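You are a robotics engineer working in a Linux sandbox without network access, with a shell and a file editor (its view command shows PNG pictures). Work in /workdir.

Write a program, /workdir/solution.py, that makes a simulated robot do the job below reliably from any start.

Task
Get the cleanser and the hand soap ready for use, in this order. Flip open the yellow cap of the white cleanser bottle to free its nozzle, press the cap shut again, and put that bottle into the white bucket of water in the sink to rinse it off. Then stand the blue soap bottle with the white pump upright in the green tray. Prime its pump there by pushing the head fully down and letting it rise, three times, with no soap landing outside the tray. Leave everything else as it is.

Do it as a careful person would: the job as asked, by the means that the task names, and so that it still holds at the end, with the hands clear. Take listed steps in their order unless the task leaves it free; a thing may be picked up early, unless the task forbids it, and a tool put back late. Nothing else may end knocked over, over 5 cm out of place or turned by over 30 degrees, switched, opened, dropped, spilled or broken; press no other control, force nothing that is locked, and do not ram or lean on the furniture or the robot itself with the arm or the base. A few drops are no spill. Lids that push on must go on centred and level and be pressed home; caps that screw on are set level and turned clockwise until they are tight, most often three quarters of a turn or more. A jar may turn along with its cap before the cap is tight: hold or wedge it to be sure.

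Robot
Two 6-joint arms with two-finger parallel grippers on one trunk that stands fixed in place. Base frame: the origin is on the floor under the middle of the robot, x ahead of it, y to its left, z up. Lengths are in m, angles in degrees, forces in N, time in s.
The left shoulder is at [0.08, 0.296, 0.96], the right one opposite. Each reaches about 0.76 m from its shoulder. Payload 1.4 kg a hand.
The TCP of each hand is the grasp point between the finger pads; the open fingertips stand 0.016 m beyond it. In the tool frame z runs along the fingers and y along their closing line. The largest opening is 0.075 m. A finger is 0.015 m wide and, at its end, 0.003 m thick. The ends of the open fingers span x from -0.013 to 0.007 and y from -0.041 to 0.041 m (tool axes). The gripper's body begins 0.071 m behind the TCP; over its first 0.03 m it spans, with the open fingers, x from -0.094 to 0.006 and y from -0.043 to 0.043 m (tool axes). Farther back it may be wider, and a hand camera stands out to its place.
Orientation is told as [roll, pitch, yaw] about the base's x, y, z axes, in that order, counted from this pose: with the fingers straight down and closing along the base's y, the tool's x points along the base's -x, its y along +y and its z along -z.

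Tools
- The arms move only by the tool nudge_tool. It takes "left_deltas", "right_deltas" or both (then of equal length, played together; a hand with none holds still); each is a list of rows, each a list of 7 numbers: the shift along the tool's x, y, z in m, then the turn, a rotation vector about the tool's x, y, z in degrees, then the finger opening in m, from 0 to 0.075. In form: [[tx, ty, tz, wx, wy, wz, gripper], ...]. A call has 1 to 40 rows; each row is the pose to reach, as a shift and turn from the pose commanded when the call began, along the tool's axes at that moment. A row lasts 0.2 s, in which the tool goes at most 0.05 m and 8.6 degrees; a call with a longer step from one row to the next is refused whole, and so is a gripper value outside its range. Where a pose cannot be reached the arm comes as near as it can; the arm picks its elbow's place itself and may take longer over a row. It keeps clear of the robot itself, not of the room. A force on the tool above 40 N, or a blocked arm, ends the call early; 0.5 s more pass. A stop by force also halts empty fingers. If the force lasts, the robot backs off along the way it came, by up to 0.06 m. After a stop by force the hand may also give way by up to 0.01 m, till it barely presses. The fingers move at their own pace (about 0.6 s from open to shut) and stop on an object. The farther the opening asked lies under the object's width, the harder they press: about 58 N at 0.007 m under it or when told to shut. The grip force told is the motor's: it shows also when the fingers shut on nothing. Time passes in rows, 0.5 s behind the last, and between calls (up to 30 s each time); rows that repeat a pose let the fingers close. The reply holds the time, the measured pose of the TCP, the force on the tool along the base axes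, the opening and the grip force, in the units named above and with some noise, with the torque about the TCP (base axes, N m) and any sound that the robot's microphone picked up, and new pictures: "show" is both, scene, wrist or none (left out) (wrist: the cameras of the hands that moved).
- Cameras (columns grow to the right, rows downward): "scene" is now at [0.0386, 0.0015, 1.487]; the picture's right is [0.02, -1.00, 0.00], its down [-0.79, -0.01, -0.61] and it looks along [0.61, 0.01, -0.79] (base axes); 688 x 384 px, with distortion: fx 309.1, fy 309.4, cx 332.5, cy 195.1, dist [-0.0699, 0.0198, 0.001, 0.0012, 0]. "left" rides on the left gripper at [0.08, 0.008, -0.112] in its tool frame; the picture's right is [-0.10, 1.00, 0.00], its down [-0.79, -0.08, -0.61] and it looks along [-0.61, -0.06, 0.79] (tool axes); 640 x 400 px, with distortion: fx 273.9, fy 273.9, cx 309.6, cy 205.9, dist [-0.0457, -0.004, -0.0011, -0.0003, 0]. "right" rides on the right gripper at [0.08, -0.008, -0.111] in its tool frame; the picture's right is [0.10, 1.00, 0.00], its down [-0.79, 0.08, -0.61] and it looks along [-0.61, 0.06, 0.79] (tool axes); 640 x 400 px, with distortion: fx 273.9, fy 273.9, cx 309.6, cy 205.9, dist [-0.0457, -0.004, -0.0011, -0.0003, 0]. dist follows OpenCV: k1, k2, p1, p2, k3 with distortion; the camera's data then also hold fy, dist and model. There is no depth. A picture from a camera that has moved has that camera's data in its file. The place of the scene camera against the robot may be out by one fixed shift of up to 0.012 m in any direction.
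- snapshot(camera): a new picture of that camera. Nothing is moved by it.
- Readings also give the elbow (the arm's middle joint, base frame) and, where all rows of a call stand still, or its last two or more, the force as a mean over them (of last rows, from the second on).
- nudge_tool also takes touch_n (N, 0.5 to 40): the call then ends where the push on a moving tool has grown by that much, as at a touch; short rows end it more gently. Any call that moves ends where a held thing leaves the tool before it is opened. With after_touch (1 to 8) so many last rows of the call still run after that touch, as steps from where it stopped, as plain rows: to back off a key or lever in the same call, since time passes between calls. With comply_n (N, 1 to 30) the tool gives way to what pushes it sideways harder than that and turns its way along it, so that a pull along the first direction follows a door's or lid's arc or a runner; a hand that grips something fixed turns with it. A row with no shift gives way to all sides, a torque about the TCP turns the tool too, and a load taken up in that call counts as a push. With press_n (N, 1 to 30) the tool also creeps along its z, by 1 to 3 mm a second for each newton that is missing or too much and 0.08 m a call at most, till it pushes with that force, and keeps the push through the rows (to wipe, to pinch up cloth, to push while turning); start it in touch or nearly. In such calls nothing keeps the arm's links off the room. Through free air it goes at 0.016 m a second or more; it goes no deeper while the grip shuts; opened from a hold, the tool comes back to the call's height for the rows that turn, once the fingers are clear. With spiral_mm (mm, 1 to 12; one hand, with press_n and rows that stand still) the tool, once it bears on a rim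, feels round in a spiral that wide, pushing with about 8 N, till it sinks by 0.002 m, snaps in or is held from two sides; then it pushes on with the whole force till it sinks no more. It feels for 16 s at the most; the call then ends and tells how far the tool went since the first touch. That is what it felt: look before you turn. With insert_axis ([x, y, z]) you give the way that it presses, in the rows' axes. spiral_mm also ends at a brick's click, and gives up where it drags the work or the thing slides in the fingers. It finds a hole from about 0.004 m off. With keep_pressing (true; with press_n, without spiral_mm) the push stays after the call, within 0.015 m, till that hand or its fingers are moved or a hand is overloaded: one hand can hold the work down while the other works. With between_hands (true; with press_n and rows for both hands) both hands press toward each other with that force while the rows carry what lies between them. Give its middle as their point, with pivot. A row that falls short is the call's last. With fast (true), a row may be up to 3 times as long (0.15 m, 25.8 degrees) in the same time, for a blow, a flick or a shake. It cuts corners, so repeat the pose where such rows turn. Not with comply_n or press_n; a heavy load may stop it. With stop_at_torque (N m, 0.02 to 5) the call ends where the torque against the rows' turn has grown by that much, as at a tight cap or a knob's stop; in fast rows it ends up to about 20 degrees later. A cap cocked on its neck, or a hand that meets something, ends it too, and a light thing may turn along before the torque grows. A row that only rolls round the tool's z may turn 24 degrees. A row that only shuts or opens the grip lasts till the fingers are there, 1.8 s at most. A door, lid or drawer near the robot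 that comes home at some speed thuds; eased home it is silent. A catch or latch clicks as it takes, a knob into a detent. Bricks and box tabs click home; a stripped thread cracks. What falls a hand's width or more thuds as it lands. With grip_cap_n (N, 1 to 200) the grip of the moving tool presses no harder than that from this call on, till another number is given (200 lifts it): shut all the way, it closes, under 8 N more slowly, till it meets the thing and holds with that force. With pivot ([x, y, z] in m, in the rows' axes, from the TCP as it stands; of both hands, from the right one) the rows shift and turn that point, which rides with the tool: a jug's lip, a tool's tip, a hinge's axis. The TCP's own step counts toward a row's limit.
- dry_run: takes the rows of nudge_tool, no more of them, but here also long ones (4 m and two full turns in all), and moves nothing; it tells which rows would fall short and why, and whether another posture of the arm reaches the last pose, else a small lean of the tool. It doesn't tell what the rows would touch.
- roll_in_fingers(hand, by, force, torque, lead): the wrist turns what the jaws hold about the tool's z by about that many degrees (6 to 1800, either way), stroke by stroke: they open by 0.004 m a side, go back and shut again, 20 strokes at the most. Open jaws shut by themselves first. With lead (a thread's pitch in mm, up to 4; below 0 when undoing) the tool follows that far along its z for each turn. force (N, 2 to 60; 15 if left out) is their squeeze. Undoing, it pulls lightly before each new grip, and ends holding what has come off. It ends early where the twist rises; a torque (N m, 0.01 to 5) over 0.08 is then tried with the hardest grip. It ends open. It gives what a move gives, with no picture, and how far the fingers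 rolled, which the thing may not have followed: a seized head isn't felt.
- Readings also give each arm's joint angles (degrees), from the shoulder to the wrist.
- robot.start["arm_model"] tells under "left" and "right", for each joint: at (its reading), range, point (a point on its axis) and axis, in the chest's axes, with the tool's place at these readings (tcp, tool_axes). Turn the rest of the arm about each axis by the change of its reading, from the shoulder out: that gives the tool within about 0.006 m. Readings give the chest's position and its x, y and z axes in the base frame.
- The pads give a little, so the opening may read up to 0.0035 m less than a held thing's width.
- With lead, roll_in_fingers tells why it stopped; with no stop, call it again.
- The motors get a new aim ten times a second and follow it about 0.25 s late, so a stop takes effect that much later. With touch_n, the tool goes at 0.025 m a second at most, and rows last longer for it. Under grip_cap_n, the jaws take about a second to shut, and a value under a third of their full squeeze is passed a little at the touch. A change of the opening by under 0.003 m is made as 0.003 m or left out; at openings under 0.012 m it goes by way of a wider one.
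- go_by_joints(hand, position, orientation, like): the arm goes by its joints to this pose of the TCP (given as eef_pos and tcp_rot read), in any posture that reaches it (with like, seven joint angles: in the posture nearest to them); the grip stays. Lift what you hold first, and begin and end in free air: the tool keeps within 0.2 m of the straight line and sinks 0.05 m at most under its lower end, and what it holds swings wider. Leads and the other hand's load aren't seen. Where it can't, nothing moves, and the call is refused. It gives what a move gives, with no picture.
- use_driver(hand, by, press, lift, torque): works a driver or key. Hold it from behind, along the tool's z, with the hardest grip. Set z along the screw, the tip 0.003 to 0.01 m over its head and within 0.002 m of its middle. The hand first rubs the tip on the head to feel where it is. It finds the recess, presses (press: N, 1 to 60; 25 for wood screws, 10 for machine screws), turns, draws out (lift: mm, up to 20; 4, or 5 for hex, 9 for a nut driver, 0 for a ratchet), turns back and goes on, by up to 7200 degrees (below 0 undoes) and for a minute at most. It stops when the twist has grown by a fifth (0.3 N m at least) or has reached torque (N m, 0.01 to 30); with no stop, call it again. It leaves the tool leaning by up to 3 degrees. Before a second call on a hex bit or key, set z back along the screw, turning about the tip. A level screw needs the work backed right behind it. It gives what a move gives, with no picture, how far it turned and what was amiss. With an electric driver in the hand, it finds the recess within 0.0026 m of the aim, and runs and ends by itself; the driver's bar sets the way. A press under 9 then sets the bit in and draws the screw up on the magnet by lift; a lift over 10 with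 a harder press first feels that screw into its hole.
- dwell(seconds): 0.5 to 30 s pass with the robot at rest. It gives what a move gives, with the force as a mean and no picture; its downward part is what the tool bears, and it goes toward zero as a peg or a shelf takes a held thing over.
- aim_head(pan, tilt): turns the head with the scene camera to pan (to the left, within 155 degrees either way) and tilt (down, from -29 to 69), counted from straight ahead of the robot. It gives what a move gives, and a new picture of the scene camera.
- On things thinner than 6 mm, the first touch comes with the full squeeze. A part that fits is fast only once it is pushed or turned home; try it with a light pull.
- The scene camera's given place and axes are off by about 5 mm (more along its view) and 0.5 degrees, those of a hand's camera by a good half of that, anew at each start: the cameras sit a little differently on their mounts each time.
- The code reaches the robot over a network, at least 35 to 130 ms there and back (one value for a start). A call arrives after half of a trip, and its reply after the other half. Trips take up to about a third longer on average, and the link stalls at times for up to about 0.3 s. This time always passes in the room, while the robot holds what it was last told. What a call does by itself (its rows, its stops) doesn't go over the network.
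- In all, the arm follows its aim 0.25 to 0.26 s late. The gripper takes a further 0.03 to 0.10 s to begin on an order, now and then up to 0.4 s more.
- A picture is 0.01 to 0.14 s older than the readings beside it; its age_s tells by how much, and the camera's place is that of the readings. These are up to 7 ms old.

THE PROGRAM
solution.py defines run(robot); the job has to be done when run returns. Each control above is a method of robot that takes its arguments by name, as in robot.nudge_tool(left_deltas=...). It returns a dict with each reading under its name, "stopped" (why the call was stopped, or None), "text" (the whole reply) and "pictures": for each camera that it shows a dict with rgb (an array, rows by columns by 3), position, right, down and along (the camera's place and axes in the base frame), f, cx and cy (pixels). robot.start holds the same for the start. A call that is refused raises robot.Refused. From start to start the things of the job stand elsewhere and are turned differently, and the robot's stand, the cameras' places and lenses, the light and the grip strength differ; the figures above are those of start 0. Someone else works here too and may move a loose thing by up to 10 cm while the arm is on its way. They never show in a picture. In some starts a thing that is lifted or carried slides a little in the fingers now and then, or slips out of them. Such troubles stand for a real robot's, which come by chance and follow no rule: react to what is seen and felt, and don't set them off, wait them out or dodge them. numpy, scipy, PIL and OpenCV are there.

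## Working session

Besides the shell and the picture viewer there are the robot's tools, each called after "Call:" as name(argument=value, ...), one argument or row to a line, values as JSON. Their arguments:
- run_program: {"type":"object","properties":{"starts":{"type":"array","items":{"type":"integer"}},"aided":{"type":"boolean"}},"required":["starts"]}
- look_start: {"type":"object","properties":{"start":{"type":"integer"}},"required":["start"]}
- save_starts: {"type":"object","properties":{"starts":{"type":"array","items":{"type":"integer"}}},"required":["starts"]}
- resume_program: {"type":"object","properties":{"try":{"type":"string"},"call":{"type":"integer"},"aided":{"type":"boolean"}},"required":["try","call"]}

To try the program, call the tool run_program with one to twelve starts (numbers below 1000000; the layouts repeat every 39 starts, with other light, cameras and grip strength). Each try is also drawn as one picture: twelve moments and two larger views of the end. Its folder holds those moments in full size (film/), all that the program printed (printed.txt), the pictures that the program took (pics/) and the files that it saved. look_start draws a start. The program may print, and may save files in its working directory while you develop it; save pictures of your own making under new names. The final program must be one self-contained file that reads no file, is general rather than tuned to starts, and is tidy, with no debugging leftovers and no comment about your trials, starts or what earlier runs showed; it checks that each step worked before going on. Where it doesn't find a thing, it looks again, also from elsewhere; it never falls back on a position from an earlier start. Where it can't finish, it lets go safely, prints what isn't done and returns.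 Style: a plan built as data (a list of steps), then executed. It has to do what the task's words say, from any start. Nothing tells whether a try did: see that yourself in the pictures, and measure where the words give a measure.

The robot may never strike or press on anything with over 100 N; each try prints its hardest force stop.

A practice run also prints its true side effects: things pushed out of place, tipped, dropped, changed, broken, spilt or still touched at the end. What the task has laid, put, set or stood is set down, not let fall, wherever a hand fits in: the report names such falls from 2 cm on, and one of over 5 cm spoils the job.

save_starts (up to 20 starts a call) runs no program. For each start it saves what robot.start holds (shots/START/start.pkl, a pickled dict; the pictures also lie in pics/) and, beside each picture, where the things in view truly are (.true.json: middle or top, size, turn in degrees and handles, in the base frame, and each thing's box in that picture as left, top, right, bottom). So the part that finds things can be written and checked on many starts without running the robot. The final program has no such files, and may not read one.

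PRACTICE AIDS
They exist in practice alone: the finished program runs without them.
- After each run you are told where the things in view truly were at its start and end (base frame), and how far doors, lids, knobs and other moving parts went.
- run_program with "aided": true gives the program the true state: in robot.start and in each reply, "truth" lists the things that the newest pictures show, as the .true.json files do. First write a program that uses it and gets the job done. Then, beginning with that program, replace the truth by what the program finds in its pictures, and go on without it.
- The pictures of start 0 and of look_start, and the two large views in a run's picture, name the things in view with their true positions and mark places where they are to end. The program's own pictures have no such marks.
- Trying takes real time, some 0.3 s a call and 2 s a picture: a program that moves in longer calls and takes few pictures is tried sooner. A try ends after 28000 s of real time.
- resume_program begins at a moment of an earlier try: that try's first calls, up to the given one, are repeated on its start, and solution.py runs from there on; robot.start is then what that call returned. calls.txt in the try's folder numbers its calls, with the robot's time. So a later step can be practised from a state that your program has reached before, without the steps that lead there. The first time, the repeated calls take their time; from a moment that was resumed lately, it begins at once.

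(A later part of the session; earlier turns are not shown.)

```bash
cd /workdir && cat src/a_geom.py src/b_see.py
```

```text
from functools import cached_property, lru_cache, partial
from itertools import combinations, product

import cv2
import numpy as np
from scipy import ndimage as ndi
from scipy.optimize import least_squares, minimize
from scipy.spatial.transform import Rotation

UP = np.array([0.0, 0.0, 1.0])


class Failed(Exception):
    """A step could not be done."""


# ---------------------------------------------------------------- geometry

def turn(vector):
    """Rotation matrix of a rotation vector in degrees."""
    return cv2.Rodrigues(np.radians(np.asarray(vector, float)))[0]


def turn_vector(matrix):
    return Rotation.from_matrix(matrix[:3, :3]).as_rotvec(degrees=True)


def pose(position=(0, 0, 0), axes=np.eye(3)):
    result = np.eye(4)
    result[:3, :3], result[:3, 3] = axes[:3, :3], position
    return result


def inverse(frame):
    return pose(-frame[:3, :3].T @ frame[:3, 3], frame[:3, :3].T)


def apply(frame, points):
    return np.asarray(points, float) @ frame[:3, :3].T + frame[:3, 3]


def shifted(frame, shift):
    return pose(frame[:3, 3] + shift, frame)


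def turned(frame, vector, about):
    """The frame turned about a point, both given in the base's axes."""
    return pose(about, turn(vector)) @ pose(-np.asarray(about)) @ frame


def blend(a, b, share):
    swing = turn(share * turn_vector(inverse(a) @ b))
    return pose(a[:3, 3] + share * (b[:3, 3] - a[:3, 3]), a[:3, :3] @ swing)


def gap(a, b):
    """Distance (m) and angle (degrees) between two poses."""
    return np.linalg.norm(a[:3, 3] - b[:3, 3]), np.linalg.norm(turn_vector(inverse(a) @ b))


def unit(vector):
    return np.asarray(vector, float) / (np.linalg.norm(vector) + 1e-12)


def wrap(angle, period=360.0):
    return (angle + period / 2) % period - period / 2


def bearing(vector):
    return float(np.degrees(np.arctan2(vector[1], vector[0])))


def toward(angle):
    return np.array([np.cos(np.radians(angle)), np.sin(np.radians(angle)), 0.0])


def swing_between(a, b):
    """The shortest turn (rotation vector) that takes direction a to direction b."""
    across = np.cross(unit(a), unit(b))
    return unit(across) * np.degrees(np.arctan2(np.linalg.norm(across), unit(a) @ unit(b)))


# -------------------------------------------------------------- kinematics

FINGERS_DOWN = np.diag([-1.0, 1.0, -1.0])
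FINGERS_AHEAD = np.array([[0.0, 0, 1], [0, 1, 0], [-1, 0, 0]])
ARM_BASE = {"left": np.array([0.06, 0.30, 0.96]), "right": np.array([0.06, -0.30, 0.96])}
SHOULDER_OUT, UPPER_ARM, FOREARM, WRIST_LINK = 0.02, 0.264, 0.2522, 0.074
WRIST_TO_TCP = np.array([0.044, 0.0, 0.1662])
# Joints: swivel, upper arm's dip, elbow's bend, wrist's pitch, yaw and roll.
JOINT_LOW = np.array([-140.0, -178, 0, -88, -88, -118])
JOINT_HIGH = np.array([140.0, 28, 161, 88, 88, 118])
JOINT_STIFFNESS = np.array([80.0, 80, 80, 10, 10, 10])        # N m / rad
JOINT_FRICTION = np.array([0.25, 0.45, 0.45, 0.5, 0.4, 0.45])  # lag in degrees


def aimed(heading, dip, roll=0.0):
    """Tool axes with the fingers along a heading, dipped below the level, camera underneath."""
    return turn([0, 0, heading]) @ turn([0, dip, 0]) @ FINGERS_AHEAD @ turn([0, 0, roll])


def chain(side, joints):
    """The tool's pose, and a point on and the direction of each joint's axis."""
    links = ((UP, SHOULDER_OUT), ([0, 1, 0], UPPER_ARM), ([0, 1, 0], FOREARM),
             ([0, 1, 0], WRIST_LINK), (UP, 0.0), ([1, 0, 0], 0.0))
    place, axes, points, directions = ARM_BASE[side], np.eye(3), [], []
    for angle, (axis, length) in zip(joints, links):
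        points.append(place)
        directions.append(axes @ axis)
        axes = axes @ turn(np.multiply(axis, angle))
        place = place + axes[:, 0] * length
    axes = axes @ FINGERS_AHEAD
    return pose(place + axes @ WRIST_TO_TCP, axes), np.array(points), np.array(directions)


def joints_for(side, tool):
    """Joint angles of a tool pose; beyond the arm's reach the elbow's bend is negative."""
    wrist = apply(tool, -WRIST_TO_TCP) - ARM_BASE[side]
    swivel = bearing(wrist)
    m = turn([0, 0, -swivel]) @ tool[:3, :3] @ FINGERS_AHEAD.T
    dip, yaw = np.arctan2(-m[2, 0], m[0, 0]), np.arcsin(np.clip(m[1, 0], -1, 1))
    roll = np.arctan2(-m[1, 2], m[1, 1])
    out = np.hypot(*wrist[:2]) - SHOULDER_OUT - WRIST_LINK * np.cos(dip)
    down = -wrist[2] - WRIST_LINK * np.sin(dip)
    cosine = (out ** 2 + down ** 2 - UPPER_ARM ** 2 - FOREARM ** 2) / (2 * UPPER_ARM * FOREARM)
    bend = np.arccos(max(cosine, -1.0)) if cosine <= 1 else -np.arccosh(cosine)
    upper = np.arctan2(down, out) - np.arctan2(FOREARM * np.sin(bend), UPPER_ARM + FOREARM * np.cos(bend))
    return np.r_[swivel, np.degrees([upper, bend, dip - upper - bend, yaw, roll])]


def joint_margin(side, tool):
    """Degrees left to the nearest joint limit at a tool pose."""
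    joints = joints_for(side, tool)
    return min((joints - JOINT_LOW).min(), (JOINT_HIGH - joints).min())


def give(side, joints, force, at=(0, 0, 0), torque=(0, 0, 0)):
    """How far each soft joint yields while the hand exerts a force at a point of the tool."""
    tool, points, directions = chain(side, joints)
    moments = np.cross(apply(tool, at) - points, force) + torque
    return np.degrees((moments * directions).sum(1) / JOINT_STIFFNESS)


# ------------------------------------------------------------------ seeing

def camera_frame(picture):
    axes = np.array([picture["right"], picture["down"], picture["along"]], float).T
    return pose(picture["position"], Rotation.from_matrix(axes).as_matrix())


class View:
    """A white-balanced picture with its camera."""

    def __init__(self, picture):
        rgb = np.asarray(picture["rgb"], np.float32)
        grey = rgb.mean(2)
        bright = (grey >= np.median(grey)) & (rgb.max(2) < 250)
        self.rgb = rgb / np.median(rgb[bright] / grey[bright][:, None], 0) if bright.any() else rgb
        self.grey = self.rgb.mean(2)
        self.frame, self.focal = camera_frame(picture), picture["f"]
        self.matrix = np.array([[self.focal, 0, picture["cx"]], [0, picture.get("fy", self.focal), picture["cy"]],
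                                [0, 0, 1]])
        self.lens = np.array(picture.get("dist", np.zeros(5)), float)
        self.joints, self.hidden = None, np.zeros(grey.shape, bool)   # the arm's posture, and what it covers

    @property
    def place(self):
        return self.frame[:3, 3]

    def project(self, points):
        local = apply(inverse(self.frame), points)
        x, y = np.moveaxis(np.clip(local[..., :2] / np.maximum(local[..., 2:], 1e-3), -1.6, 1.6), -1, 0)
        (k1, k2, p1, p2, k3), r2 = self.lens, x * x + y * y
        scale = 1 + r2 * (k1 + r2 * (k2 + r2 * k3)) + 2 * (p1 * y + p2 * x)
        bent = np.stack([x * scale + p2 * r2, y * scale + p1 * r2], -1)
        return bent * self.matrix.diagonal()[:2] + self.matrix[:2, 2]

    def sights(self, pixels):
        """Directions through pixels in the camera's own axes, at unit depth."""
        flat = cv2.undistortPoints(np.array(pixels, float).reshape(-1, 1, 2), self.matrix, self.lens)
        return np.c_[flat.reshape(-1, 2), np.ones(len(flat))]

    def on_level(self, pixels, height):
        rays = self.sights(pixels) @ self.frame[:3, :3].T
        return self.place + rays * ((height - self.place[2]) / np.minimum(rays[:, 2:], -1e-3))

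    def sample(self, image, points):
        """The image's values where the points are seen; 0 outside the picture."""
        return ndi.map_coordinates(image, np.moveaxis(self.project(points), -1, 0)[::-1], order=1)

    def shadow(self, *bodies):
        """The pixels that convex bodies cover."""
        mask = np.zeros(self.grey.shape, np.uint8)
        for points in bodies:
            cv2.fillConvexPoly(mask, cv2.convexHull(np.round(16 * self.project(points)).astype(np.int32)), 1, shift=4)
        return mask > 0

    def colour(self, name):
        smooth = cv2.GaussianBlur(self.rgb, (0, 0), 0.8)
        (r, g, b), top = np.moveaxis(smooth, 2, 0), smooth.max(2)
        if name == "yellow":
            return (np.minimum(r, g) - b > 0.3 * top + 4) & (r > 0.9 * g)
        if name == "blue":
            return (b - r > 0.2 * top + 3) & (b - g > 0.08 * top) & (g > r)
        if name == "crimson":
            return (r - g > 0.3 * top + 3) & (b > 0.9 * g)
        if name == "soap":
            return self.colour("blue") | self.colour("crimson")
        if name == "deep green":
            return g - np.maximum(r, b) > 0.33 * top + 2
        return (g - r > 0.1 * top + 2) & (g > b - 2) & (g - b < 0.3 * top)

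    @cached_property
    def edges(self):
        """Each pixel's edge as a complex number: its clearness, at twice the angle of its normal."""
        smooth = cv2.GaussianBlur(self.rgb, (0, 0), 0.8)
        slope = (cv2.Sobel(smooth, -1, 1, 0) + 1j * cv2.Sobel(smooth, -1, 0, 1)) / 8
        doubled = (slope ** 2).mean(2)
        return doubled / (abs(doubled) + 3 * np.sqrt(abs(doubled)) + 0.3) * ~ndi.binary_dilation(self.hidden, iterations=3)


def picture_shift(a, b):
    """Pixels by which the room has moved between two pictures of a hand camera."""
    strips = [np.asarray(picture["rgb"][:150], np.float32).mean(2) for picture in (a, b)]
    small = [cv2.pyrDown(cv2.pyrDown(strip / strip.mean() - 1)) for strip in strips]
    return 4 * np.hypot(*cv2.phaseCorrelate(*small, cv2.createHanningWindow(small[0].shape[::-1], cv2.CV_32F))[0])


def blobs(mask, least):
    """The mask's patches of at least so many pixels, largest first."""
    labels, _ = ndi.label(ndi.binary_closing(mask, iterations=2))
    areas = np.bincount(labels.ravel())[1:]
    return [labels == i + 1 for i in np.argsort(-areas) if areas[i] >= least]


def pixels_of(mask):
    return np.argwhere(mask)[:, ::-1].astype(float)


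def locate(views, colour, height, near=(0.62, -0.2), reach=0.32):
    """The place at a height where most of the views show a colour, or None."""
    steps = np.arange(-reach, reach, 0.003)
    grid = np.stack(np.meshgrid(near[0] + steps, near[1] + steps, [height]), -1)[:, :, 0]
    votes = ndi.gaussian_filter(np.mean([view.sample(1.0 * view.colour(colour), grid) for view in views], 0), 4)
    return grid.reshape(-1, 3)[votes.argmax()] if votes.max() > 0.22 else None


def ring(radius, height=0.0, count=48):
    angles = np.arange(count) * 2 * np.pi / count
    return np.c_[radius * np.cos(angles), radius * np.sin(angles), np.full(count, height)]


def outline(view, patch):
    """Sights to the edge of a yellow patch, finer than a pixel, except where a finger hides it."""
    contour = max(cv2.findContours(patch.astype(np.uint8), cv2.RETR_EXTERNAL, cv2.CHAIN_APPROX_NONE)[0], key=len)
    spots = contour[::1 + len(contour) // 150, 0]
    slopes = [cv2.Sobel(cv2.GaussianBlur(patch.astype(np.float32), (0, 0), 1.5), -1, k, 1 - k) for k in (1, 0)]
    outward = np.array([-unit([slope[y, x] for slope in slopes]) for x, y in spots])
    grid = np.moveaxis(spots[:, None] + outward[:, None] * np.arange(-3, 4.1, 0.25)[:, None], -1, 0)[::-1]
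    yellowness = ndi.map_coordinates(view.rgb[..., :2].min(2) - view.rgb[..., 2], grid, order=1)
    low, high = yellowness[:, -6:].mean(1), yellowness[:, :6].mean(1)
    shares = np.clip(2 * (yellowness - low[:, None]) / np.maximum(high - low, 1)[:, None] - 0.5, 0, 1)
    edge = spots + outward * (0.25 * shares.sum(1, keepdims=True) - 2.85)
    hidden = ndi.map_coordinates(view.hidden.astype(float), grid[:, :, -4], order=1, cval=1) > 0.3
    return view.sights(edge)[(high - low > 8) & ~hidden, :2]


# ---------------------------------------------------------------- cleanser

LEDGE, CLEANSER_HEIGHT, CAP_RADIUS, LID_RANGE = 0.828, 0.215, 0.020, 150.0
# The cap's frame lies in the middle of its top, with x towards the lid's tab.
HINGE = np.array([-0.020, 0.0, -0.008])
CAP_FOOT = ring(CAP_RADIUS, -0.024)
CAP_BASE = np.vstack([ring(CAP_RADIUS, -0.0095), CAP_FOOT])
LID = np.vstack([ring(CAP_RADIUS - 0.001), ring(CAP_RADIUS, -0.001), ring(CAP_RADIUS, -0.0095)])
TAB = np.array(list(product((0.017, 0.0235), (-0.007, 0.007), (-0.0075, -0.0055))))
SPOKES = ring(1, count=120)[:, :2].T


def lid_swing(cap, angle):
    """The motion, in the base frame, that takes the shut lid to an angle."""
    return turned(np.eye(4), -angle * cap[:3, 1], apply(cap, HINGE))


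def beyond_hull(view, edge, points):
    """Pixels by which sights lie outside the outline of a convex body."""
    local = apply(inverse(view.frame), points)
    return view.focal * (edge @ SPOKES - (local[:, :2] / local[:, 2:] @ SPOKES).max(0)).max(1)


def cap_misfit(view, edge, cap, angle=0.0, lid_parts=(LID,)):
    """Pixels by which sights miss the cap's outline; from below, the neck hides its underside."""
    lid = lid_swing(cap, angle) @ cap
    bodies = [apply(cap, CAP_BASE)] + [apply(lid, part) for part in lid_parts]
    misfit = np.min([beyond_hull(view, edge, body) for body in bodies], 0)
    if apply(inverse(cap), view.place)[2] < CAP_FOOT[0, 2]:
        misfit = np.maximum(misfit, -beyond_hull(view, edge, apply(cap, CAP_FOOT)))
    return misfit


def see_cap(view):
    """The top of the shut cap in a hand camera's view, or None."""
    found = [(0.0006, None)]
    for patch in blobs(view.colour("yellow"), 200)[:4]:
        edge = outline(view, patch)
        if len(edge) >= 25 and patch[3:-3, 3:-3].sum() == patch.sum():
            start = apply(view.frame, np.r_[edge.mean(0), 1] * 0.034 * view.focal / np.sqrt(patch.sum())) + 0.011 * UP
            fit = least_squares(lambda mm: cap_misfit(view, edge, pose(start + mm / 1000)), np.zeros(3),
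                                loss="soft_l1", f_scale=0.3, x_scale=10, max_nfev=40)
            top = start + fit.x / 1000
            if abs(top[2] - LEDGE - CLEANSER_HEIGHT) < 0.05:
                found.append((np.percentile(abs(fit.fun), 65) * np.linalg.norm(top - view.place) / view.focal, top))
    return min(found, key=lambda entry: entry[0])[1]


def label_points():
    """Yellow places of the labels and their outward normals: a field under the tab, a frame behind."""
    spokes = ring(1, count=160)
    rim = spokes / (abs(spokes / [0.023, 0.040, 1]) ** 2.8).sum(1, keepdims=True) ** (1 / 2.8)
    depths = np.arange(0.080, 0.14, 0.002)
    points = np.vstack([rim - depth * UP for depth in depths])
    normals = np.tile(np.cross(np.roll(rim, -1, 0) - np.roll(rim, 1, 0), UP), (len(depths), 1))
    x, y, depth = points[:, 0], abs(points[:, 1]), -points[:, 2]
    yellow = np.where(x > 0, y < 0.0365, (y < 0.032) & (depth > 0.096) & ((depth < 0.108) | (y > 0.028)))
    return points[yellow], normals[yellow]


def see_tab(views, top):
    """The bearing of the lid's tab, which lies over the bottle's front label."""
    (points, normals), bearings, scores = label_points(), np.arange(0, 360, 2), np.zeros(180)
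    for view in views:
        yellow = view.colour("yellow") - 0.35
        for k, angle in enumerate(bearings):
            cap = pose(top, turn([0, 0, angle]))
            facing = np.maximum(normals @ unit(apply(inverse(cap), view.place)), 0)
            scores[k] += facing @ view.sample(yellow, apply(cap, points))
    return float(bearings[ndi.gaussian_filter1d(scores, 1.5, mode="wrap").argmax()])


def see_lid(view, cap, at_most=LID_RANGE):
    """The cap's pose, looked for near a known one, and its lid's angle; or None."""
    patches = blobs(view.colour("yellow"), 60)
    spot, size = view.project(apply(cap, HINGE)), 0.042 * view.focal / np.linalg.norm(cap[:3, 3] - view.place)
    edges = [outline(view, patch) for patch in patches if np.linalg.norm(pixels_of(patch).mean(0) - spot) < size]
    edge = np.vstack(edges + [np.zeros((0, 2))])
    if len(edge) < 30:
        return None

    def fit_from(angle):
        local = apply(inverse(view.frame), np.vstack([apply(cap, CAP_BASE), apply(lid_swing(cap, angle) @ cap, LID)]))
        model = local[:, :2] / local[:, 2:]
        off_centre = (edge.min(0) + edge.max(0) - model.min(0) - model.max(0)) / 2
        start = shifted(cap, view.frame[:3, :2] @ off_centre * local[:, 2].mean())

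        def misfit(x):
            moved = shifted(start, x[:3] / 1000) @ pose(axes=turn(10 * np.tanh(x[4] / 10) * UP))
            return np.r_[cap_misfit(view, edge, moved, angle + x[3], (LID, TAB)), x[:3] / 20, x[4] / 3]

        fit = least_squares(misfit, np.zeros(5), loss="soft_l1", f_scale=0.4, x_scale=5, max_nfev=30)
        return fit.cost, np.median(abs(fit.fun)), shifted(start, fit.x[:3] / 1000), angle + fit.x[3]

    _, miss, *found = min(map(fit_from, np.arange(0, at_most, 35)), key=lambda fit: fit[0])
    PX.match.append(round(miss, 2))  # DEV
    return found if miss < 2 else None


# -------------------------------------------------------------------- soap

SOAP_HEIGHT, STROKE = 0.157, 0.009


def lathed(*profile):
    """A round body from pairs of depth and radius in millimetres."""
    return np.vstack([ring(radius, -depth, 32) for depth, radius in profile]) / 1000


def soap_section(depth, scale=1.0):
    """The soap bottle's oval, which lies a little askew to the nozzle."""
    return ring(scale, -depth) * [0.020, 0.033, 1] @ turn([0, 0, 19])


# The pump's frame lies in the middle of its risen head's top, with x along the nozzle.
PUMP_HEAD = lathed((0, 3), (0.5, 5.5), (2, 8.7), (4, 10.3), (6.5, 10.8), (9, 10.2), (11.3, 8))
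PUMP_NECK = [lathed((10, 6.1), (26, 6.1)), lathed((25, 8.4), (32, 9.4)), lathed((30.5, 9.5), (34, 13.3), (52.8, 13.3))]
NOZZLE = np.vstack([ring(0.0029, 0.0275, 12)[:, ::-1] - 0.008 * UP, ring(0.0052, 0.008, 12)[:, ::-1] * [1, 1.4, 1] - 0.006 * UP])
SOAP_BODY = np.vstack([soap_section(0.088), soap_section(SOAP_HEIGHT)])
SOAP_STRIPE = np.vstack([soap_section(depth)[17:32] for depth in (0.089, 0.093, 0.097)])


def silhouette(view, frame, bodies):
    """Pixels along the joint outline of convex bodies, and the edges to be expected there."""
    hulls = [cv2.convexHull(view.project(apply(frame, body)).astype(np.float32))[:, 0] @ [1, 1j] for body in bodies]
    sides = [np.roll(hull, -1) - hull + 1e-9 for hull in hulls]
    spots, normals = [], []
    for hull, side in zip(hulls, sides):
        ends = np.cumsum(abs(side))
        run = np.arange(0, ends[-1], 1.5)
        k = np.searchsorted(ends, run)
        along = side[k] / abs(side[k])
        spots.append(hull[k] + side[k] - along * (ends[k] - run))
        normals.append(1j * along)
    spots, normals = np.concatenate(spots), np.concatenate(normals)
    inside = np.any([((spots[:, None] - hull) * abs(side) / side).imag.min(1) > 0.3 for hull, side in zip(hulls, sides)], 0)
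    return spots[~inside], normals[~inside] ** 2


def edge_match(view, spots, expected):
    """From -1 to 1: how well the picture's edges at the pixels agree with those expected."""
    return (ndi.map_coordinates(view.edges, [spots.imag, spots.real], order=1) / expected).real.mean(-1)


def outline_match(views, frame, bodies):
    return np.mean([edge_match(view, *silhouette(view, frame, bodies)) for view in views])


def pump_matches(view, pump, reach):
    """How well the pump matches at each shift in pixels from where it is expected."""
    size = 6 + int(reach * view.focal / np.linalg.norm(pump[:3, 3] - view.place))
    steps = np.arange(-size, size + 1)
    spots, expected = silhouette(view, pump, [PUMP_HEAD, *PUMP_NECK])
    return edge_match(view, (steps + 1j * steps[:, None])[..., None] + spots, expected), size


def see_pump(views, guess, reach=0.025):
    """The pump's pose near a guess and where each view alone puts it, or None."""
    middle = apply(guess, [0, 0, -0.03])
    steps = np.arange(-reach, reach, 0.001)
    shifts = np.array(list(product(steps, steps, np.arange(-0.006, 0.0061, 0.001))))
    tables, scores = [pump_matches(view, guess, reach) for view in views], -30 * (shifts ** 2).sum(1)
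    cells = [(view.project(middle + shifts) - view.project(middle) + size)[:, ::-1] for view, (_, size) in zip(views, tables)]
    for (table, _), cell in zip(tables, cells):
        scores += ndi.map_coordinates(ndi.maximum_filter(table, 5) + 0.3 * table, cell.T, order=1) / len(views)
    normal, pull, sightings = 0.02 * np.eye(3), np.zeros(3), []
    for view, (table, size), cell in zip(views, tables, cells):
        around = cell[scores.argmax()] + np.array(list(product(np.arange(-4, 4.1, 0.25), repeat=2)))
        matches = ndi.map_coordinates(table, around.T)
        PX.match.append(round(matches.max(), 2))  # DEV
        if matches.max() > 0.24:
            ray = unit(view.frame[:3, :3] @ view.sights(view.project(middle) + around[matches.argmax(), ::-1] - size)[0])
            across = np.eye(3) - np.outer(ray, ray)
            normal, pull = normal + across, pull + across @ (view.place - middle)
            sightings.append((view, guess[:3, 3] + across @ (view.place - middle)))
    return (shifted(guess, np.linalg.solve(normal, pull)), sightings) if 2 * len(sightings) > len(views) else None


def see_nozzle(sightings):
    """The nozzle's bearing, from its outline and the label's crimson stripe on the opposite side."""
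    bearings, scores = np.arange(0, 360, 4), np.zeros(90)
    for view, top in sightings:
        stripe = 1.0 * view.colour("crimson") - view.colour("blue")
        for k, angle in enumerate(bearings):
            pump = pose(top, turn([0, 0, angle]))
            facing = (SOAP_STRIPE[:, :2] * [2, 1]) @ apply(inverse(pump), view.place)[:2] > 0
            scores[k] += (outline_match([view], pump, [PUMP_HEAD, NOZZLE]) + outline_match([view], pump, [SOAP_BODY])
                          + 0.3 * (facing * view.sample(stripe, apply(pump, SOAP_STRIPE))).mean())
    return float(bearings[ndi.gaussian_filter1d(scores, 1, mode="wrap").argmax()])


def see_held_soap(view, pump, heading):
    """The pump's pose once the bottle has leant sideways or slid in the fingers."""
    def posed(lean, slide, aside=0.0):
        leant = turned(pump, lean * toward(heading), apply(pump, [0, 0, -0.043]))
        return shifted(leant @ pose(-slide * UP), aside * toward(heading + 90))

    def cost(*how):
        frame = posed(*how)
        filled = view.sample(soap, apply(frame, soap_section(0.094, 0.85))).mean()
        return -outline_match([view], frame, [PUMP_HEAD, *PUMP_NECK, SOAP_BODY]) - 0.5 * filled + 0.001 * abs(how[0])

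    soap = ndi.gaussian_filter(1.0 * view.colour("soap"), 2)
    start = min(product(np.arange(-24, 25, 2), np.arange(-0.004, 0.03, 0.002), [0]), key=lambda how: cost(*how))
    return posed(*descend(cost, np.array(start), [1, 0.001, 0.001])[0])


def see_stroke(view, pump):
    """How far the pump's head stands below its risen place, or None where no pump is seen."""
    shifts = np.array(list(product(np.arange(-16, 16.1, 0.5), repeat=2))) @ [1, 1j]
    best = []
    for depth in np.arange(0, STROKE + 0.0011, 0.0005):
        spots, expected = silhouette(view, pump, [PUMP_HEAD - depth * UP, PUMP_NECK[0] - depth * UP, *PUMP_NECK[1:]])
        best.append((edge_match(view, shifts[:, None] + spots[::2], expected[::2]).max(), depth))
    match, depth = max(best)
    PX.match.append(round(match, 2))  # DEV
    return depth if match > 0.22 else None


# ---------------------------------------------------- bucket, tray and counter

BUCKET_FLOOR, BUCKET_RIM, SINK_RIM = 0.625, 0.880, 0.925


def handle_line():
    """The middle line of the bucket's handle, which rests on the bucket's +x end."""
    corners = np.array([[0.005, 0.147], [0.098, 0.143], [0.175, 0.078], [0.175, 0.0]])
    half = np.vstack([np.linspace(a, b, 8, endpoint=False) for a, b in zip(corners, corners[1:])])
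    line = np.vstack([half, corners[-1], half * [1, -1]])
    return np.c_[line, 0.867 + 0.137 * line[:, 0]]


HANDLE = handle_line()


def descend(cost, start, steps):
    """The nearest minimum of a rough cost, and its value."""
    corners = np.vstack([np.zeros(len(steps)), np.eye(len(steps))])
    fit = minimize(lambda x: cost(*(start + x * steps)), corners[0], method="Nelder-Mead",
                   options={"initial_simplex": corners, "xatol": 0.03, "fatol": np.inf})
    return start + fit.x * steps, fit.fun


def deepest(cost, starts, steps):
    return min((descend(cost, np.array(start), steps) for start in starts), key=lambda fit: fit[1])


def upright(x, y, yaw, z=0.0):
    return pose([x, y, z], turn([0, 0, yaw]))


def see_bucket(*views):
    """The bucket's pose, from its green handle: found in one view and refined in all; or None."""
    def depth_in_green(view):
        green = view.colour("deep green")
        depth = ndi.distance_transform_edt(green) - ndi.distance_transform_edt(~green)
        return ndi.gaussian_filter(np.clip(depth + 3, 0, 14), 1)

    def cost(chosen, x, y, yaw):
        return -sum(view.sample(depths[view], apply(upright(x, y, yaw), HANDLE)).mean() for view in chosen)

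    depths = {view: depth_in_green(view) for view in views}
    for view in views:
        spots = [view.on_level(pixels_of(patch), BUCKET_RIM).mean(0) for patch in blobs(view.colour("deep green"), 120)]
        for spot in [spot for spot in spots if np.linalg.norm(spot[:2] - [0.65, 0.0]) < 0.35][:1]:
            starts = [np.r_[(spot - turn(yaw * UP) @ HANDLE.mean(0))[:2], yaw] for yaw in range(0, 360, 20)]
            best, value = deepest(partial(cost, [view]), starts, [0.02, 0.02, 8])
            if value < -3:
                return upright(*descend(partial(cost, views), best, [0.005, 0.005, 2])[0])
    return None


def tray_outline(half_x, half_y, height):
    corner = ring(0.018, height, 24) + [1e-6, 1e-6, 0]
    return corner + np.sign(corner) * [half_x - 0.018, half_y - 0.018, 0]


TRAY_FLOOR, TRAY_RIM, TRAY_HALF = 0.918, 0.954, np.array([0.100, 0.075])
TRAY = np.vstack([tray_outline(*TRAY_HALF, TRAY_RIM), tray_outline(*TRAY_HALF - 0.004, TRAY_FLOOR - 0.003)])


def see_tray(view):
    """The green tray's pose, or None."""
    def cost(x, y, yaw):
        cover = view.shadow(apply(upright(x, y, yaw), TRAY))
        return (2 * (green & ~cover).sum() + (cover & ~green & ~hidden).sum()) / max((cover & ~hidden).sum(), 1)

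    hidden = view.hidden | ndi.binary_dilation(view.colour("soap"), iterations=3)
    pale = ndi.binary_opening(view.colour("pale green") & ~ndi.binary_dilation(view.colour("deep green")), iterations=2)
    for green in blobs(pale, 400)[:3]:
        x, y, _ = view.on_level(pixels_of(green), TRAY_RIM - 0.015).mean(0)
        best, value = deepest(cost, [(x, y, yaw) for yaw in (0, 45, 90, -45)], [0.015, 0.015, 12])
        if value < 0.4:
            return upright(*best)
    return None


def see_counter_edge(scene):
    """How far ahead the counter begins: where the dark cabinet gives way to its pale top."""
    ahead = np.arange(0.2, 0.6, 0.002)
    grid = np.stack(np.meshgrid(ahead, np.linspace(-0.1, 0.1, 21), [0.875], indexing="ij"), -1)[:, :, 0]
    shade = np.log(np.median(scene.sample(scene.grey, grid), 1) + 10)
    return float(ahead[ndi.gaussian_filter1d(shade, 4, order=1, mode="nearest").argmax()])


# ------------------------------------------------------------- calibration

def matched_sights(views):
    """Room features that two views share: the views' numbers and the directions in each."""
    sift, matcher, features, pairs = cv2.SIFT_create(1500, contrastThreshold=0.012), cv2.BFMatcher(), [], []
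    for view in views:
        room = (~ndi.binary_dilation(view.hidden, iterations=10)).astype(np.uint8)
        spots, looks = sift.detectAndCompute(np.clip(view.grey, 0, 255).astype(np.uint8), room)
        features.append((view.sights([spot.pt for spot in spots]), looks))
    for i, j in combinations(range(len(views)), 2):
        found = [(m.queryIdx, m.trainIdx) for m, n in matcher.knnMatch(features[i][1], features[j][1], k=2)
                 if m.distance < 0.75 * n.distance]
        if len(found) >= 15:
            a, b = (features[k][0][index] for k, index in zip((i, j), np.transpose(found)))
            agree = cv2.findEssentialMat(a[:, :2], b[:, :2], np.eye(3), cv2.RANSAC, 0.999, 0.003)[1]
            if np.count_nonzero(agree) >= 12:
                pairs += [(i, j, a[k], b[k]) for k in np.flatnonzero(agree)[::1 + np.count_nonzero(agree) // 80]]
    if len(pairs) < 100:
        raise Failed("the hand camera sees too little of the room")
    return map(np.array, zip(*pairs))


def fit_hand(side, views, mount):
    """The joints' offsets and the camera's mount that make the views agree with each other."""
    first, second, a, b = matched_sights(views)
    caps = [(k, apply(inverse(view.frame), top)) for k, view in enumerate(views)
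            for top in [see_cap(view)] if top is not None]
    usual = np.r_[0, 0.8, -0.8, 2, 0, 0, np.zeros(6 + 6 * len(views))]
    spread = np.r_[0.01, 0.7, 0.7, 2, 2, 2, [0.003] * 3, [0.25] * 3, ([0.0007] * 3 + [0.1] * 3) * len(views)]

    def unpack(scaled):
        offsets, *nudges = (usual + spread * scaled).reshape(-1, 6)
        seat, *play = [pose(nudge[:3], turn(nudge[3:])) for nudge in nudges]
        frames = [chain(side, view.joints + offsets)[0] @ mount @ seat @ p for view, p in zip(views, play)]
        return offsets, mount @ seat, np.array(frames)

    def misfit(scaled, leeway):
        frames = unpack(scaled)[2]
        u, v = (np.einsum("nij,nj->ni", frames[k, :3, :3], sight) for k, sight in ((first, a), (second, b)))
        step = frames[first, :3, 3] - frames[second, :3, 3]
        across_u, across_v = np.cross(step, u), np.cross(step, v)
        apart = views[0].focal * (across_u * v).sum(1) / np.sqrt((across_u ** 2 + across_v ** 2).sum(1))
        heights = np.array([apply(frames[k], top)[2] - LEDGE - CLEANSER_HEIGHT for k, top in caps])
        return np.r_[leeway * np.arctan(np.r_[apart / 0.4, heights / 0.002] / leeway), scaled]

    scaled = np.zeros(len(usual))
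    for leeway in (10, 1.5):
        scaled = least_squares(misfit, scaled, args=(leeway,), max_nfev=10, ftol=1e-4).x
    return unpack(scaled)
```

```bash
cd /workdir && cat src/c_arm.py src/d_room.py src/f_plan.py dev/proxy.py
```

```text
# ------------------------------------------------------------------ motion

OPEN = 0.075
FINGERTIP, PADS = np.array([0.0055, 0.0, 0.016]), np.array([-0.001, 0.0, 0.008])


def load(force=(0, 0, 0), at=(0, 0, 0), torque=(0, 0, 0)):
    """What a hand exerts: a force (base axes) at a point of the tool, and a torque."""
    return np.array([force, at, torque], float)


def finger_bodies(opening):
    """Corners of the two wedge-shaped fingers and of their rails."""
    y = opening / 2
    finger = np.array([*product((-0.009, 0.0055), (y, y + 0.003), [0.016]),
                       *product((-0.09, 0.006), (y, y + 0.034), [-0.055])])
    return finger, finger * [1, -1, 1], np.array(list(product((-0.09, 0.006), (-0.07, 0.07), (-0.053, -0.1))))


class Arm:
    """One arm. The command runs ahead of the goal by the joints' give and friction."""

    def __init__(self, rig, side):
        self.rig, self.side = rig, side
        self.opening, self.offsets = OPEN, np.zeros(6)
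        self.mount = self.told_mount = inverse(self.read_pose) @ camera_frame(rig.state["pictures"][side])
        self.rest()

    def reading(self, name):
        return np.array(self.rig.state[f"{self.side}_{name}"], float)

    @property
    def read_pose(self):
        axes = Rotation.from_euler("xyz", self.reading("tcp_rot"), degrees=True).as_matrix()
        return pose(self.reading("eef_pos"), axes @ FINGERS_DOWN)

    @property
    def joints(self):
        return joints_for(self.side, self.read_pose) + self.offsets

    @property
    def pose(self):
        return chain(self.side, self.joints)[0]

    @property
    def width(self):
        return float(self.reading("grip_width"))

    def rest(self):
        """Take the measured pose as goal and command."""
        self.goal, self.command, self.command_known = self.pose, self.read_pose, False
        self.load, self.bias, self.lag = load(), np.zeros(6), np.zeros(6)

    def route(self, *targets, exert=None, speed=0.12, by_joints=False, rows=1):
        """Commands that lead smoothly through the targets while the load changes to `exert`."""
        knots = [self.goal, *(targets or [self.goal])]
        exert = self.load if exert is None else exert
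        ends = [joints_for(self.side, knot) for knot in knots]
        lengths = [max(d, a * 0.004, 1e-6) for d, a in map(gap, knots, knots[1:])]
        marks = np.r_[0, np.cumsum(lengths)]
        travel = marks[-1] + 0.004 * np.linalg.norm(exert[0] - self.load[0])
        count = max(rows, int(np.ceil(travel / (0.2 * speed))))
        commands, before = [], ends[0]
        for share in (1 - np.cos(np.pi * np.arange(1, count + 1) / count)) / 2:
            leg = min(np.searchsorted(marks, share * marks[-1]), len(lengths)) - 1
            part = (share * marks[-1] - marks[leg]) / lengths[leg]
            if by_joints:
                joints = ends[leg] + part * (ends[leg + 1] - ends[leg])
            else:
                joints = joints_for(self.side, blend(knots[leg], knots[leg + 1], part))
            self.lag = np.clip(self.lag + 3 * (joints - before), -JOINT_FRICTION, JOINT_FRICTION)
            self.bias *= np.exp(-abs(joints - before).max() / 30)
            yielded = (1 - share) * give(self.side, joints, *self.load) + share * give(self.side, joints, *exert)
            aim = np.clip(joints - self.offsets + yielded + self.bias + self.lag, JOINT_LOW, JOINT_HIGH)
            commands.append(chain(self.side, aim)[0])
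            before = joints
        PX.bend(self, commands)  # DEV
        self.goal, self.load = knots[-1], exert
        return commands

    def move(self, *targets, **how):
        self.rig.play({self: self.route(*targets, **how)})

    def settle(self, within=0.0015, tries=4):
        """Correct the command until the hand has come to its goal."""
        for _ in range(tries):
            if gap(self.pose, self.goal)[0] < within:
                break
            miss = np.clip(joints_for(self.side, self.goal) - self.joints, -1, 1)
            self.bias += 0.7 * miss
            self.lag[(miss * self.lag < 0) & (abs(miss) > 0.15)] = 0
            self.move(rows=2)
        print('  settled', PX.n, ((self.pose - self.goal)[:3, 3] * 1e3).round(1))  # DEV
        if gap(self.pose, self.goal)[0] > 0.006:
            self.command_known = False
            raise Failed("the hand did not come to its place")

    def grip(self, opening, force=200):
        self.opening = opening
        self.rig.play({self: [self.command] * 2}, grip_cap_n=force)
        return self.width

    def park(self, target):
        """Go to a pose in free air by the joints; the command is then known exactly."""
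        angles = Rotation.from_matrix(target[:3, :3] @ FINGERS_DOWN).as_euler("xyz", degrees=True)
        self.rig.call("go_by_joints", hand=self.side, position=target[:3, 3].tolist(), orientation=angles.tolist(),
                      like=self.reading("joint angles").tolist())
        self.rest()
        self.command, self.command_known = target, True

    def snapshot(self):
        return self.rig.robot.snapshot(camera=self.side)["pictures"][self.side]

    def look(self):
        """The hand camera's view, once two pictures in a row show the hand at rest."""
        picture = self.snapshot()
        for _ in range(10):
            before, picture = picture, self.snapshot()
            if picture_shift(before, picture) < 1.5:
                break
            print('  moving', PX.n, round(picture_shift(before, picture), 1))  # DEV
        view = View(picture)
        view.joints = joints_for(self.side, view.frame @ inverse(self.told_mount))
        tool = chain(self.side, view.joints + self.offsets)[0]
        view.frame = tool @ self.mount
        view.hidden = view.shadow(*(apply(tool, body) for body in finger_bodies(self.width)))
        return view

    def calibrate(self, views):
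        """Learn from the hand camera's views how the hand truly stands, and correct those views."""
        self.offsets, self.mount, frames = fit_hand(self.side, views, self.told_mount)
        self.goal = chain(self.side, joints_for(self.side, self.command) + self.offsets - self.lag - self.bias)[0]
        for view, frame in zip(views, frames):
            view.frame = frame


class Rig:
    """The robot with its newest readings."""

    def __init__(self, robot):
        self.robot, self.state = robot, robot.start
        self.left, self.right = Arm(self, "left"), Arm(self, "right")

    def call(self, name, **arguments):
        self.state = getattr(self.robot, name)(**arguments)
        return self.state

    def play(self, routes, **options):
        """Run the commands of one or both arms."""
        count = max(map(len, routes.values()))
        routes = {arm: [arm.command] + r + r[-1:] * (count - len(r)) for arm, r in routes.items()}
        rows = {arm: [] for arm in routes}
        for k in range(count):
            steps = [gap(r[k], r[k + 1]) for r in routes.values()]
            parts = 1 + int(max(max(d / 0.048, a / 7.2) for d, a in steps))
            for arm, r in routes.items():
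                rows[arm] += [blend(r[k], r[k + 1], (i + 1) / parts) for i in range(parts)]
        for first in range(0, max(map(len, rows.values())), 40):
            deltas = {}
            for arm, commands in rows.items():
                steps = [inverse(arm.command) @ c for c in commands[first:first + 40]]
                deltas[f"{arm.side}_deltas"] = [np.r_[s[:3, 3], turn_vector(s), arm.opening].tolist() for s in steps]
            reply = self.call("nudge_tool", **deltas, **options)
            for arm, commands in rows.items():
                arm.command = commands[first:first + 40][-1]
                arm.command_known &= "out of reach" not in reply["text"]
                if reply["stopped"]:
                    arm.rest()
            if reply["stopped"]:
                raise Failed(reply["stopped"])

# ------------------------------------------------------------ keeping clear

@lru_cache
def hand_balls(opening):
    """Balls (x, y, z, radius) that fill the hand: fingers, rails, motors, camera and its stalk."""
    y = opening / 2
    finger = np.array([(0, y + .002, .010, .007), (-.004, y + .004, -.010, .011), (-.007, y + .010, -.030, .014),
                       (-.008, y + .018, -.048, .015), (-.04, y + .017, -.045, .017), (-.078, y + .017, -.05, .017),
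                       (-.008, .035, -.066, .015), (-.008, .012, -.066, .015), (-.08, .03, -.066, .015)])
    rest = [(-.044, 0, z, .032) for z in (-.09, -.11, -.13, -.16)] + [(-.12, 0, -.15, .035)]
    rest += [(x, 0, -.118, .006) for x in np.arange(-.01, .07, .015)] + [(.085, -.008, -.119, .018)]
    return np.vstack([finger, finger * [1, -1, 1, 1], rest])


def placed(frame, balls):
    return np.c_[apply(frame, balls[:, :3]), balls[:, 3]]


def arm_balls(tool, hand):
    _, (_, _, elbow, wrist, knuckle, _), _ = chain("right", joints_for("right", tool))
    forearm = np.c_[np.linspace(wrist, elbow, 5), np.full(5, 0.04)]
    return np.vstack([placed(tool, hand), np.r_[knuckle, 0.05], forearm])


def beyond_box(points, half_x, half_y, corner):
    """Level distance outside a rounded rectangle; negative inside."""
    x, y = abs(points[:, 0]) - half_x + corner, abs(points[:, 1]) - half_y + corner
    return np.hypot(np.maximum(x, 0), np.maximum(y, 0)) + np.minimum(np.maximum(x, y), 0) - corner


def clear_of(balls, beside, top):
    """Least gap between balls and an upright body, given their level distances from it."""
    above = balls[:, 2] - top
    outside = np.hypot(np.maximum(beside, 0), np.maximum(above, 0))
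    return (outside + np.minimum(np.maximum(beside, above), 0) - balls[:, 3]).min()


def beyond_bucket_wall(local):
    rise = np.clip((local[:, 2] - BUCKET_FLOOR) / (BUCKET_RIM - BUCKET_FLOOR), 0, 1)
    return beyond_box(local, 0.140 + 0.037 * rise, 0.095 + 0.022 * rise, 0.075 + 0.02 * rise)


def clear_of_bucket(balls, bucket):
    local = placed(inverse(bucket), balls)
    to_handle = np.linalg.norm(local[:, None, :3] - HANDLE, axis=2).min(1) - local[:, 3] - 0.012
    return min(clear_of(local, abs(beyond_bucket_wall(local) - 0.005) - 0.005, BUCKET_RIM), to_handle.min())


def shortfall(value, wanted):
    return max(0.0, 1 - value / wanted) ** 2


def trailing(tool, exerted):
    """How far the hand stays behind its command under a load."""
    joints = joints_for("right", tool)
    return gap(chain("right", joints + give("right", joints, *exerted))[0], chain("right", joints)[0])[0]


def search(cost, low, high, tries=400, best=3):
    """The cheapest point of a box."""
    low, high = np.array(low, float), np.array(high, float)

    def scaled(share):
        return cost(*(low + share * (high - low)))

    starts = sorted(np.random.default_rng(0).random((tries, len(low))), key=scaled)[:best]
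    fits = [minimize(scaled, start, method="SLSQP", bounds=[(0, 1)] * len(low), options={"maxiter": 40, "eps": 1e-4})
            for start in starts]
    return low + min(fits, key=lambda fit: fit.fun).x * (high - low)


class Room:
    """Where things were last seen, and how far the arm may stretch among them."""

    def __init__(self):
        self.sink_front = self.sink_side = None
        self.bucket = self.tray = self.cap = self.pump = None
        self.least_bend = 36.0

    def spare_bend(self, tool):
        return joints_for("right", tool)[2] - self.least_bend

    def reach_cost(self, tool):
        return 10 * (shortfall(joint_margin("right", tool), 7) + shortfall(self.spare_bend(tool) + 16, 16))

    def clearance(self, balls, bottles=True):
        x, y = balls[:, 0] - self.sink_front, balls[:, 1] - self.sink_side
        gaps = [clear_of(balls, np.minimum(x, y), SINK_RIM), clear_of(balls, np.maximum(0.10 - x, y + 0.22), 1.11)]
        if self.bucket is not None:
            gaps.append(clear_of_bucket(balls, self.bucket))
        if self.tray is not None:
            gaps.append(clear_of(balls, beyond_box(placed(inverse(self.tray), balls), *TRAY_HALF, 0.018), TRAY_RIM))
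        for top in (self.cap, self.pump) if bottles else ():
            if top is not None:
                beside = np.linalg.norm(balls[:, :2] - top[:2, 3], axis=1)
                gaps += [clear_of(balls, beside - 0.024, top[2, 3]), clear_of(balls, beside - 0.04, top[2, 3] - 0.045)]
        return min(gaps)

    def hand_clearance(self, tool, opening=OPEN, bottles=True):
        return self.clearance(arm_balls(tool, hand_balls(opening)), bottles)

    def allows(self, tools, opening=OPEN):
        return all(self.reach_cost(tool) < 0.5 and self.hand_clearance(tool, opening, False) > 0.008 for tool in tools)

    def way(self, start, end):
        """Poses that lead the empty hand by its joints from one pose to another, clear of everything."""
        ends = np.array([joints_for("right", start), joints_for("right", end)])
        tight = [(tool, self.hand_clearance(tool) - 0.003) for tool in (start, end)]

        def free(joints):
            tool = chain("right", joints)[0]
            wanted = min(0.025, *(least + 0.15 * gap(tool, there)[0] for there, least in tight))
            return self.hand_clearance(tool) >= wanted

        chance = np.random.default_rng(0)
        for scatter in np.linspace(0, 1, 600):
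            vias = np.linspace(*ends, 4)[1:3] + (scatter > 0) * (4 + 25 * scatter) * chance.normal(size=(2, 6))
            vias = np.clip(vias, JOINT_LOW + [5, 5, self.least_bend, 5, 5, 5], JOINT_HIGH - 5)
            knots = [ends[0], *vias, ends[1]]
            steps = (j for a, b in zip(knots, knots[1:]) for j in np.linspace(a, b, 3 + int(abs(a - b).max() / 3)))
            if all(map(free, vias)) and all(map(free, steps)):
                return [chain("right", via)[0] for via in vias] + [end]
        raise Failed("no free way for the hand")



# ---------------------------------------------------------------- the plan

# Each step: what it achieves, how it is done, and how things are found anew before it is tried again.
PLAN = [
    ("find the cleanser, the bucket and the tray", Job.survey, None),
    ("flip the cleanser's cap open", Job.open_cap, Job.find_cleanser),
    ("press the cap shut", Job.shut_cap, Job.find_cleanser),
    ("put the cleanser into the bucket", Job.rinse, Job.find_bucket),
    ("find the soap", Job.find_soap, None),
    ("stand the soap in the tray", Job.stand_soap, Job.find_soap),
    *((f"make pump stroke {number} of 3", partial(Job.prime, number=number), partial(Job.find_soap, floor=TRAY_FLOOR))
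      for number in (1, 2, 3)),
    ("take the hands clear", Job.clear_hands, None),
]
TRIES = 3


def attempt(job, *actions):
    """Run the actions; tells what went wrong, or None."""
    try:
        for action in filter(None, actions):
            action(job)
    except Exception as trouble:
        isinstance(trouble, Failed) or _tb.print_exc(file=_sys.stdout)  # DEV
        return trouble
    return None


def run(robot):
    job = Job(robot)
    for index, (aim, action, find_anew) in enumerate(PLAN):
        for earlier_tries in range(TRIES):
            trouble = attempt(job, find_anew if earlier_tries else None, action)
            if trouble is None:
                break
            print(f"Could not {aim}: {trouble}")
            attempt(job, Job.let_go)
        else:
            print("Not done: " + "; ".join(step[0] for step in PLAN[index:]))
            return
    print("All steps are done.")

import pickle as _pk, traceback as _tb, sys as _sys, builtins as _bi, time as _tm
np.set_printoptions(precision=4,suppress=True,linewidth=200)
_dev=open('dev.txt','w')
def print(*a):
    _bi.print(*a,file=_dev,flush=True)
    if VERBOSE or str(a[0]).startswith(('Could','Not done','All steps','  !!','MOVED')): _bi.print(*a)
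def _safe(f):
    def g(*a,**k):
        try: return f(*a,**k)
        except (KeyError,AttributeError): print('  ',f.__name__,a[0].n,*[x for x in a[1:] if isinstance(x,(str,float,int))],[float(m) for m in a[0].match]); a[0].match=[]
    return g
class Proxy:
    def __init__(s,robot):
        s._r=robot; s.start=robot.start; s.Refused=robot.Refused; s.log=[]; s.calls=[]; s.last=robot.start; s.T={}; s.n=0; s.tag=''; s.match=[]; s.D=np.zeros(3); s.job=None
        s.note(robot.start)
    def note(s,r):
        for t in r.get('truth') or []:
            o=s.T.get(t['name'],{})
            if 'centre' in o and 'centre' in t and t['name'] in('bucket','peg tray','cream cleanser','hand soap bottle') and np.linalg.norm(np.subtract(o['centre'],t['centre']))>.012 and abs(o['centre'][2]-t['centre'][2])<.004 and s.last['right_grasp_force']<5: print('MOVED',s.n,s.last['time_s'],t['name'],o['centre'],o['yaw'],t['centre'],t['yaw'])
            s.T[t['name']]={**o,**t}
    def __getattr__(s,name):
        def f(**kw):
            r=getattr(s._r,name)(**kw); s.n+=1
            if 'time_s' in r:
                s.last={k:v for k,v in r.items() if k!='pictures'}; s.calls.append((s.n,name,kw,s.last))
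                if r['stopped']: print('  !!',s.n,r['stopped'][:170])
                if r.get('heard'): print('  ~~',s.n,r['heard'])
            s.note(r)
            for c,p in (r.get('pictures') or {}).items(): s.log.append(dict(tag=f'{s.n} {s.tag}',n=s.n,cam=c,pic=p,truth=r.get('truth'),state={k:v for k,v in s.last.items() if k!='pictures'}))
            return r
        return f
    def m(s): r=[float(x) for x in s.match]; s.match=[]; return r
    @_safe
    def tell(s,*a):
        l=s.T['cream cleanser flip lid'];c=s.T['cream cleanser']
        print('  T',s.n,'lid',l['now'],c['centre'],c['yaw'],c['tilt'],*a)
    @_safe
    def survey(s,j):
        _pk.dump((j.arm.offsets,j.arm.mount,j.arm.told_mount,s.D,j.scene_shift),open('cal.pkl','wb'))
        r=j.room; c=np.array(s.T['cream cleanser flip lid']['centre'])+[0,0,.005]; s.D=D=r.cap[:3,3]-c
        e=lambda F,n,p:None if F is None else (((F[:2,3]-D[:2]-s.T[n]['centre'][:2])*1e3).round().tolist(),round(wrap(bearing(F[:3,0])-s.T[n]['yaw'],p),1))
        print('off',j.arm.offsets.round(1),'mount',((j.arm.mount-j.arm.told_mount)[:3,3]*1e3).round(1),'D',(D*1e3).round(1),'tab',round(wrap(bearing(r.cap[:3,0])+90-s.T['cream cleanser']['yaw'])),'bucket',e(r.bucket,'bucket',360),'tray',e(r.tray,'peg tray',180),'front',round(r.sink_front-D[0],3))
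        _pk.dump((j.arm.offsets,j.arm.mount,j.arm.told_mount,D,j.scene_shift),open('cal.pkl','wb'))
    def hand(s,a,*x): s.tell(*x,'at %s err %s lag %.3f w %.4f'%(a.pose[:3,3].round(3),((a.pose-a.goal)[:3,3]*1e3).round(1),gap(a.command,a.read_pose)[0],a.width),s.T.get('bucket',{}).get('centre'))
    def bend(s,a,C):
        b=min(joints_for(a.side,c)[2] for c in C)
        if s.job and b<s.job.room.least_bend-3: print('  bend',s.n+1,round(b,1))
    def ptrue(s): return np.array(s.T['hand soap pump']['handles'][0])+s.D
    @_safe
    def soap(s,j,*x):
        P=j.room.pump; b=s.T['hand soap bottle']; print('  S',s.n,*x,'err',((P[:3,3]-s.ptrue())*1e3).round(1),'nozzle',round(wrap(bearing(P[:3,0])-b['yaw']-199)),b['centre'],b['tilt'],s.m())
    @_safe
    def held(s,j,P):
        b=s.T['hand soap bottle']; ax=unit(s.ptrue()-s.D-b['centre'])
        print('  H',s.n,'err',((P[:3,3]-s.ptrue())*1e3).round(1),'axis true',np.degrees(ax[:2]).round(),'seen',np.degrees(P[:2,2]).round(),'nozzle',round(wrap(bearing(P[:3,0])-b['yaw']-199)),b['foot_top_z'],j.arm.width)
    @_safe
    def tray(s,j): F=j.room.tray; t=s.T['peg tray']; print('  tray',s.n,((F[:2,3]-s.D[:2]-t['centre'][:2])*1e3).round(),round(wrap(bearing(F[:3,0])-t['yaw'],180)))
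    def press(s,j,how,pushed,e0,w0):
        a=j.arm; e=inverse(pose(j.room.pump[:3,3],turn([0,0,how[0]])))@a.pose
        print('  P',s.n,np.round(how),'seen',pushed,'true',s.T.get('hand soap pump',{}).get('now'),s.T.get('hand soap bottle',{}).get('tilt'),(apply(e0,PADS)*1e3).round(1),(apply(e,PADS)*1e3).round(1),'w',w0,a.width,'noz',round(wrap(bearing(j.room.pump[:3,0])-how[0])),'lag %.3f'%gap(a.command,a.read_pose)[0],s.m())
_run=run
VERBOSE='main' in globals()
def run(robot):
    global PX
    PX=Proxy(robot)
    try: globals().get('main',_run)(PX)
    except Exception: _tb.print_exc(file=_sys.stdout)
    finally:
        print('cpu',round(_tm.process_time()))
        _pk.dump(PX.log,open('log.pkl','wb')); _pk.dump(PX.calls,open('calls.pkl','wb'))
```

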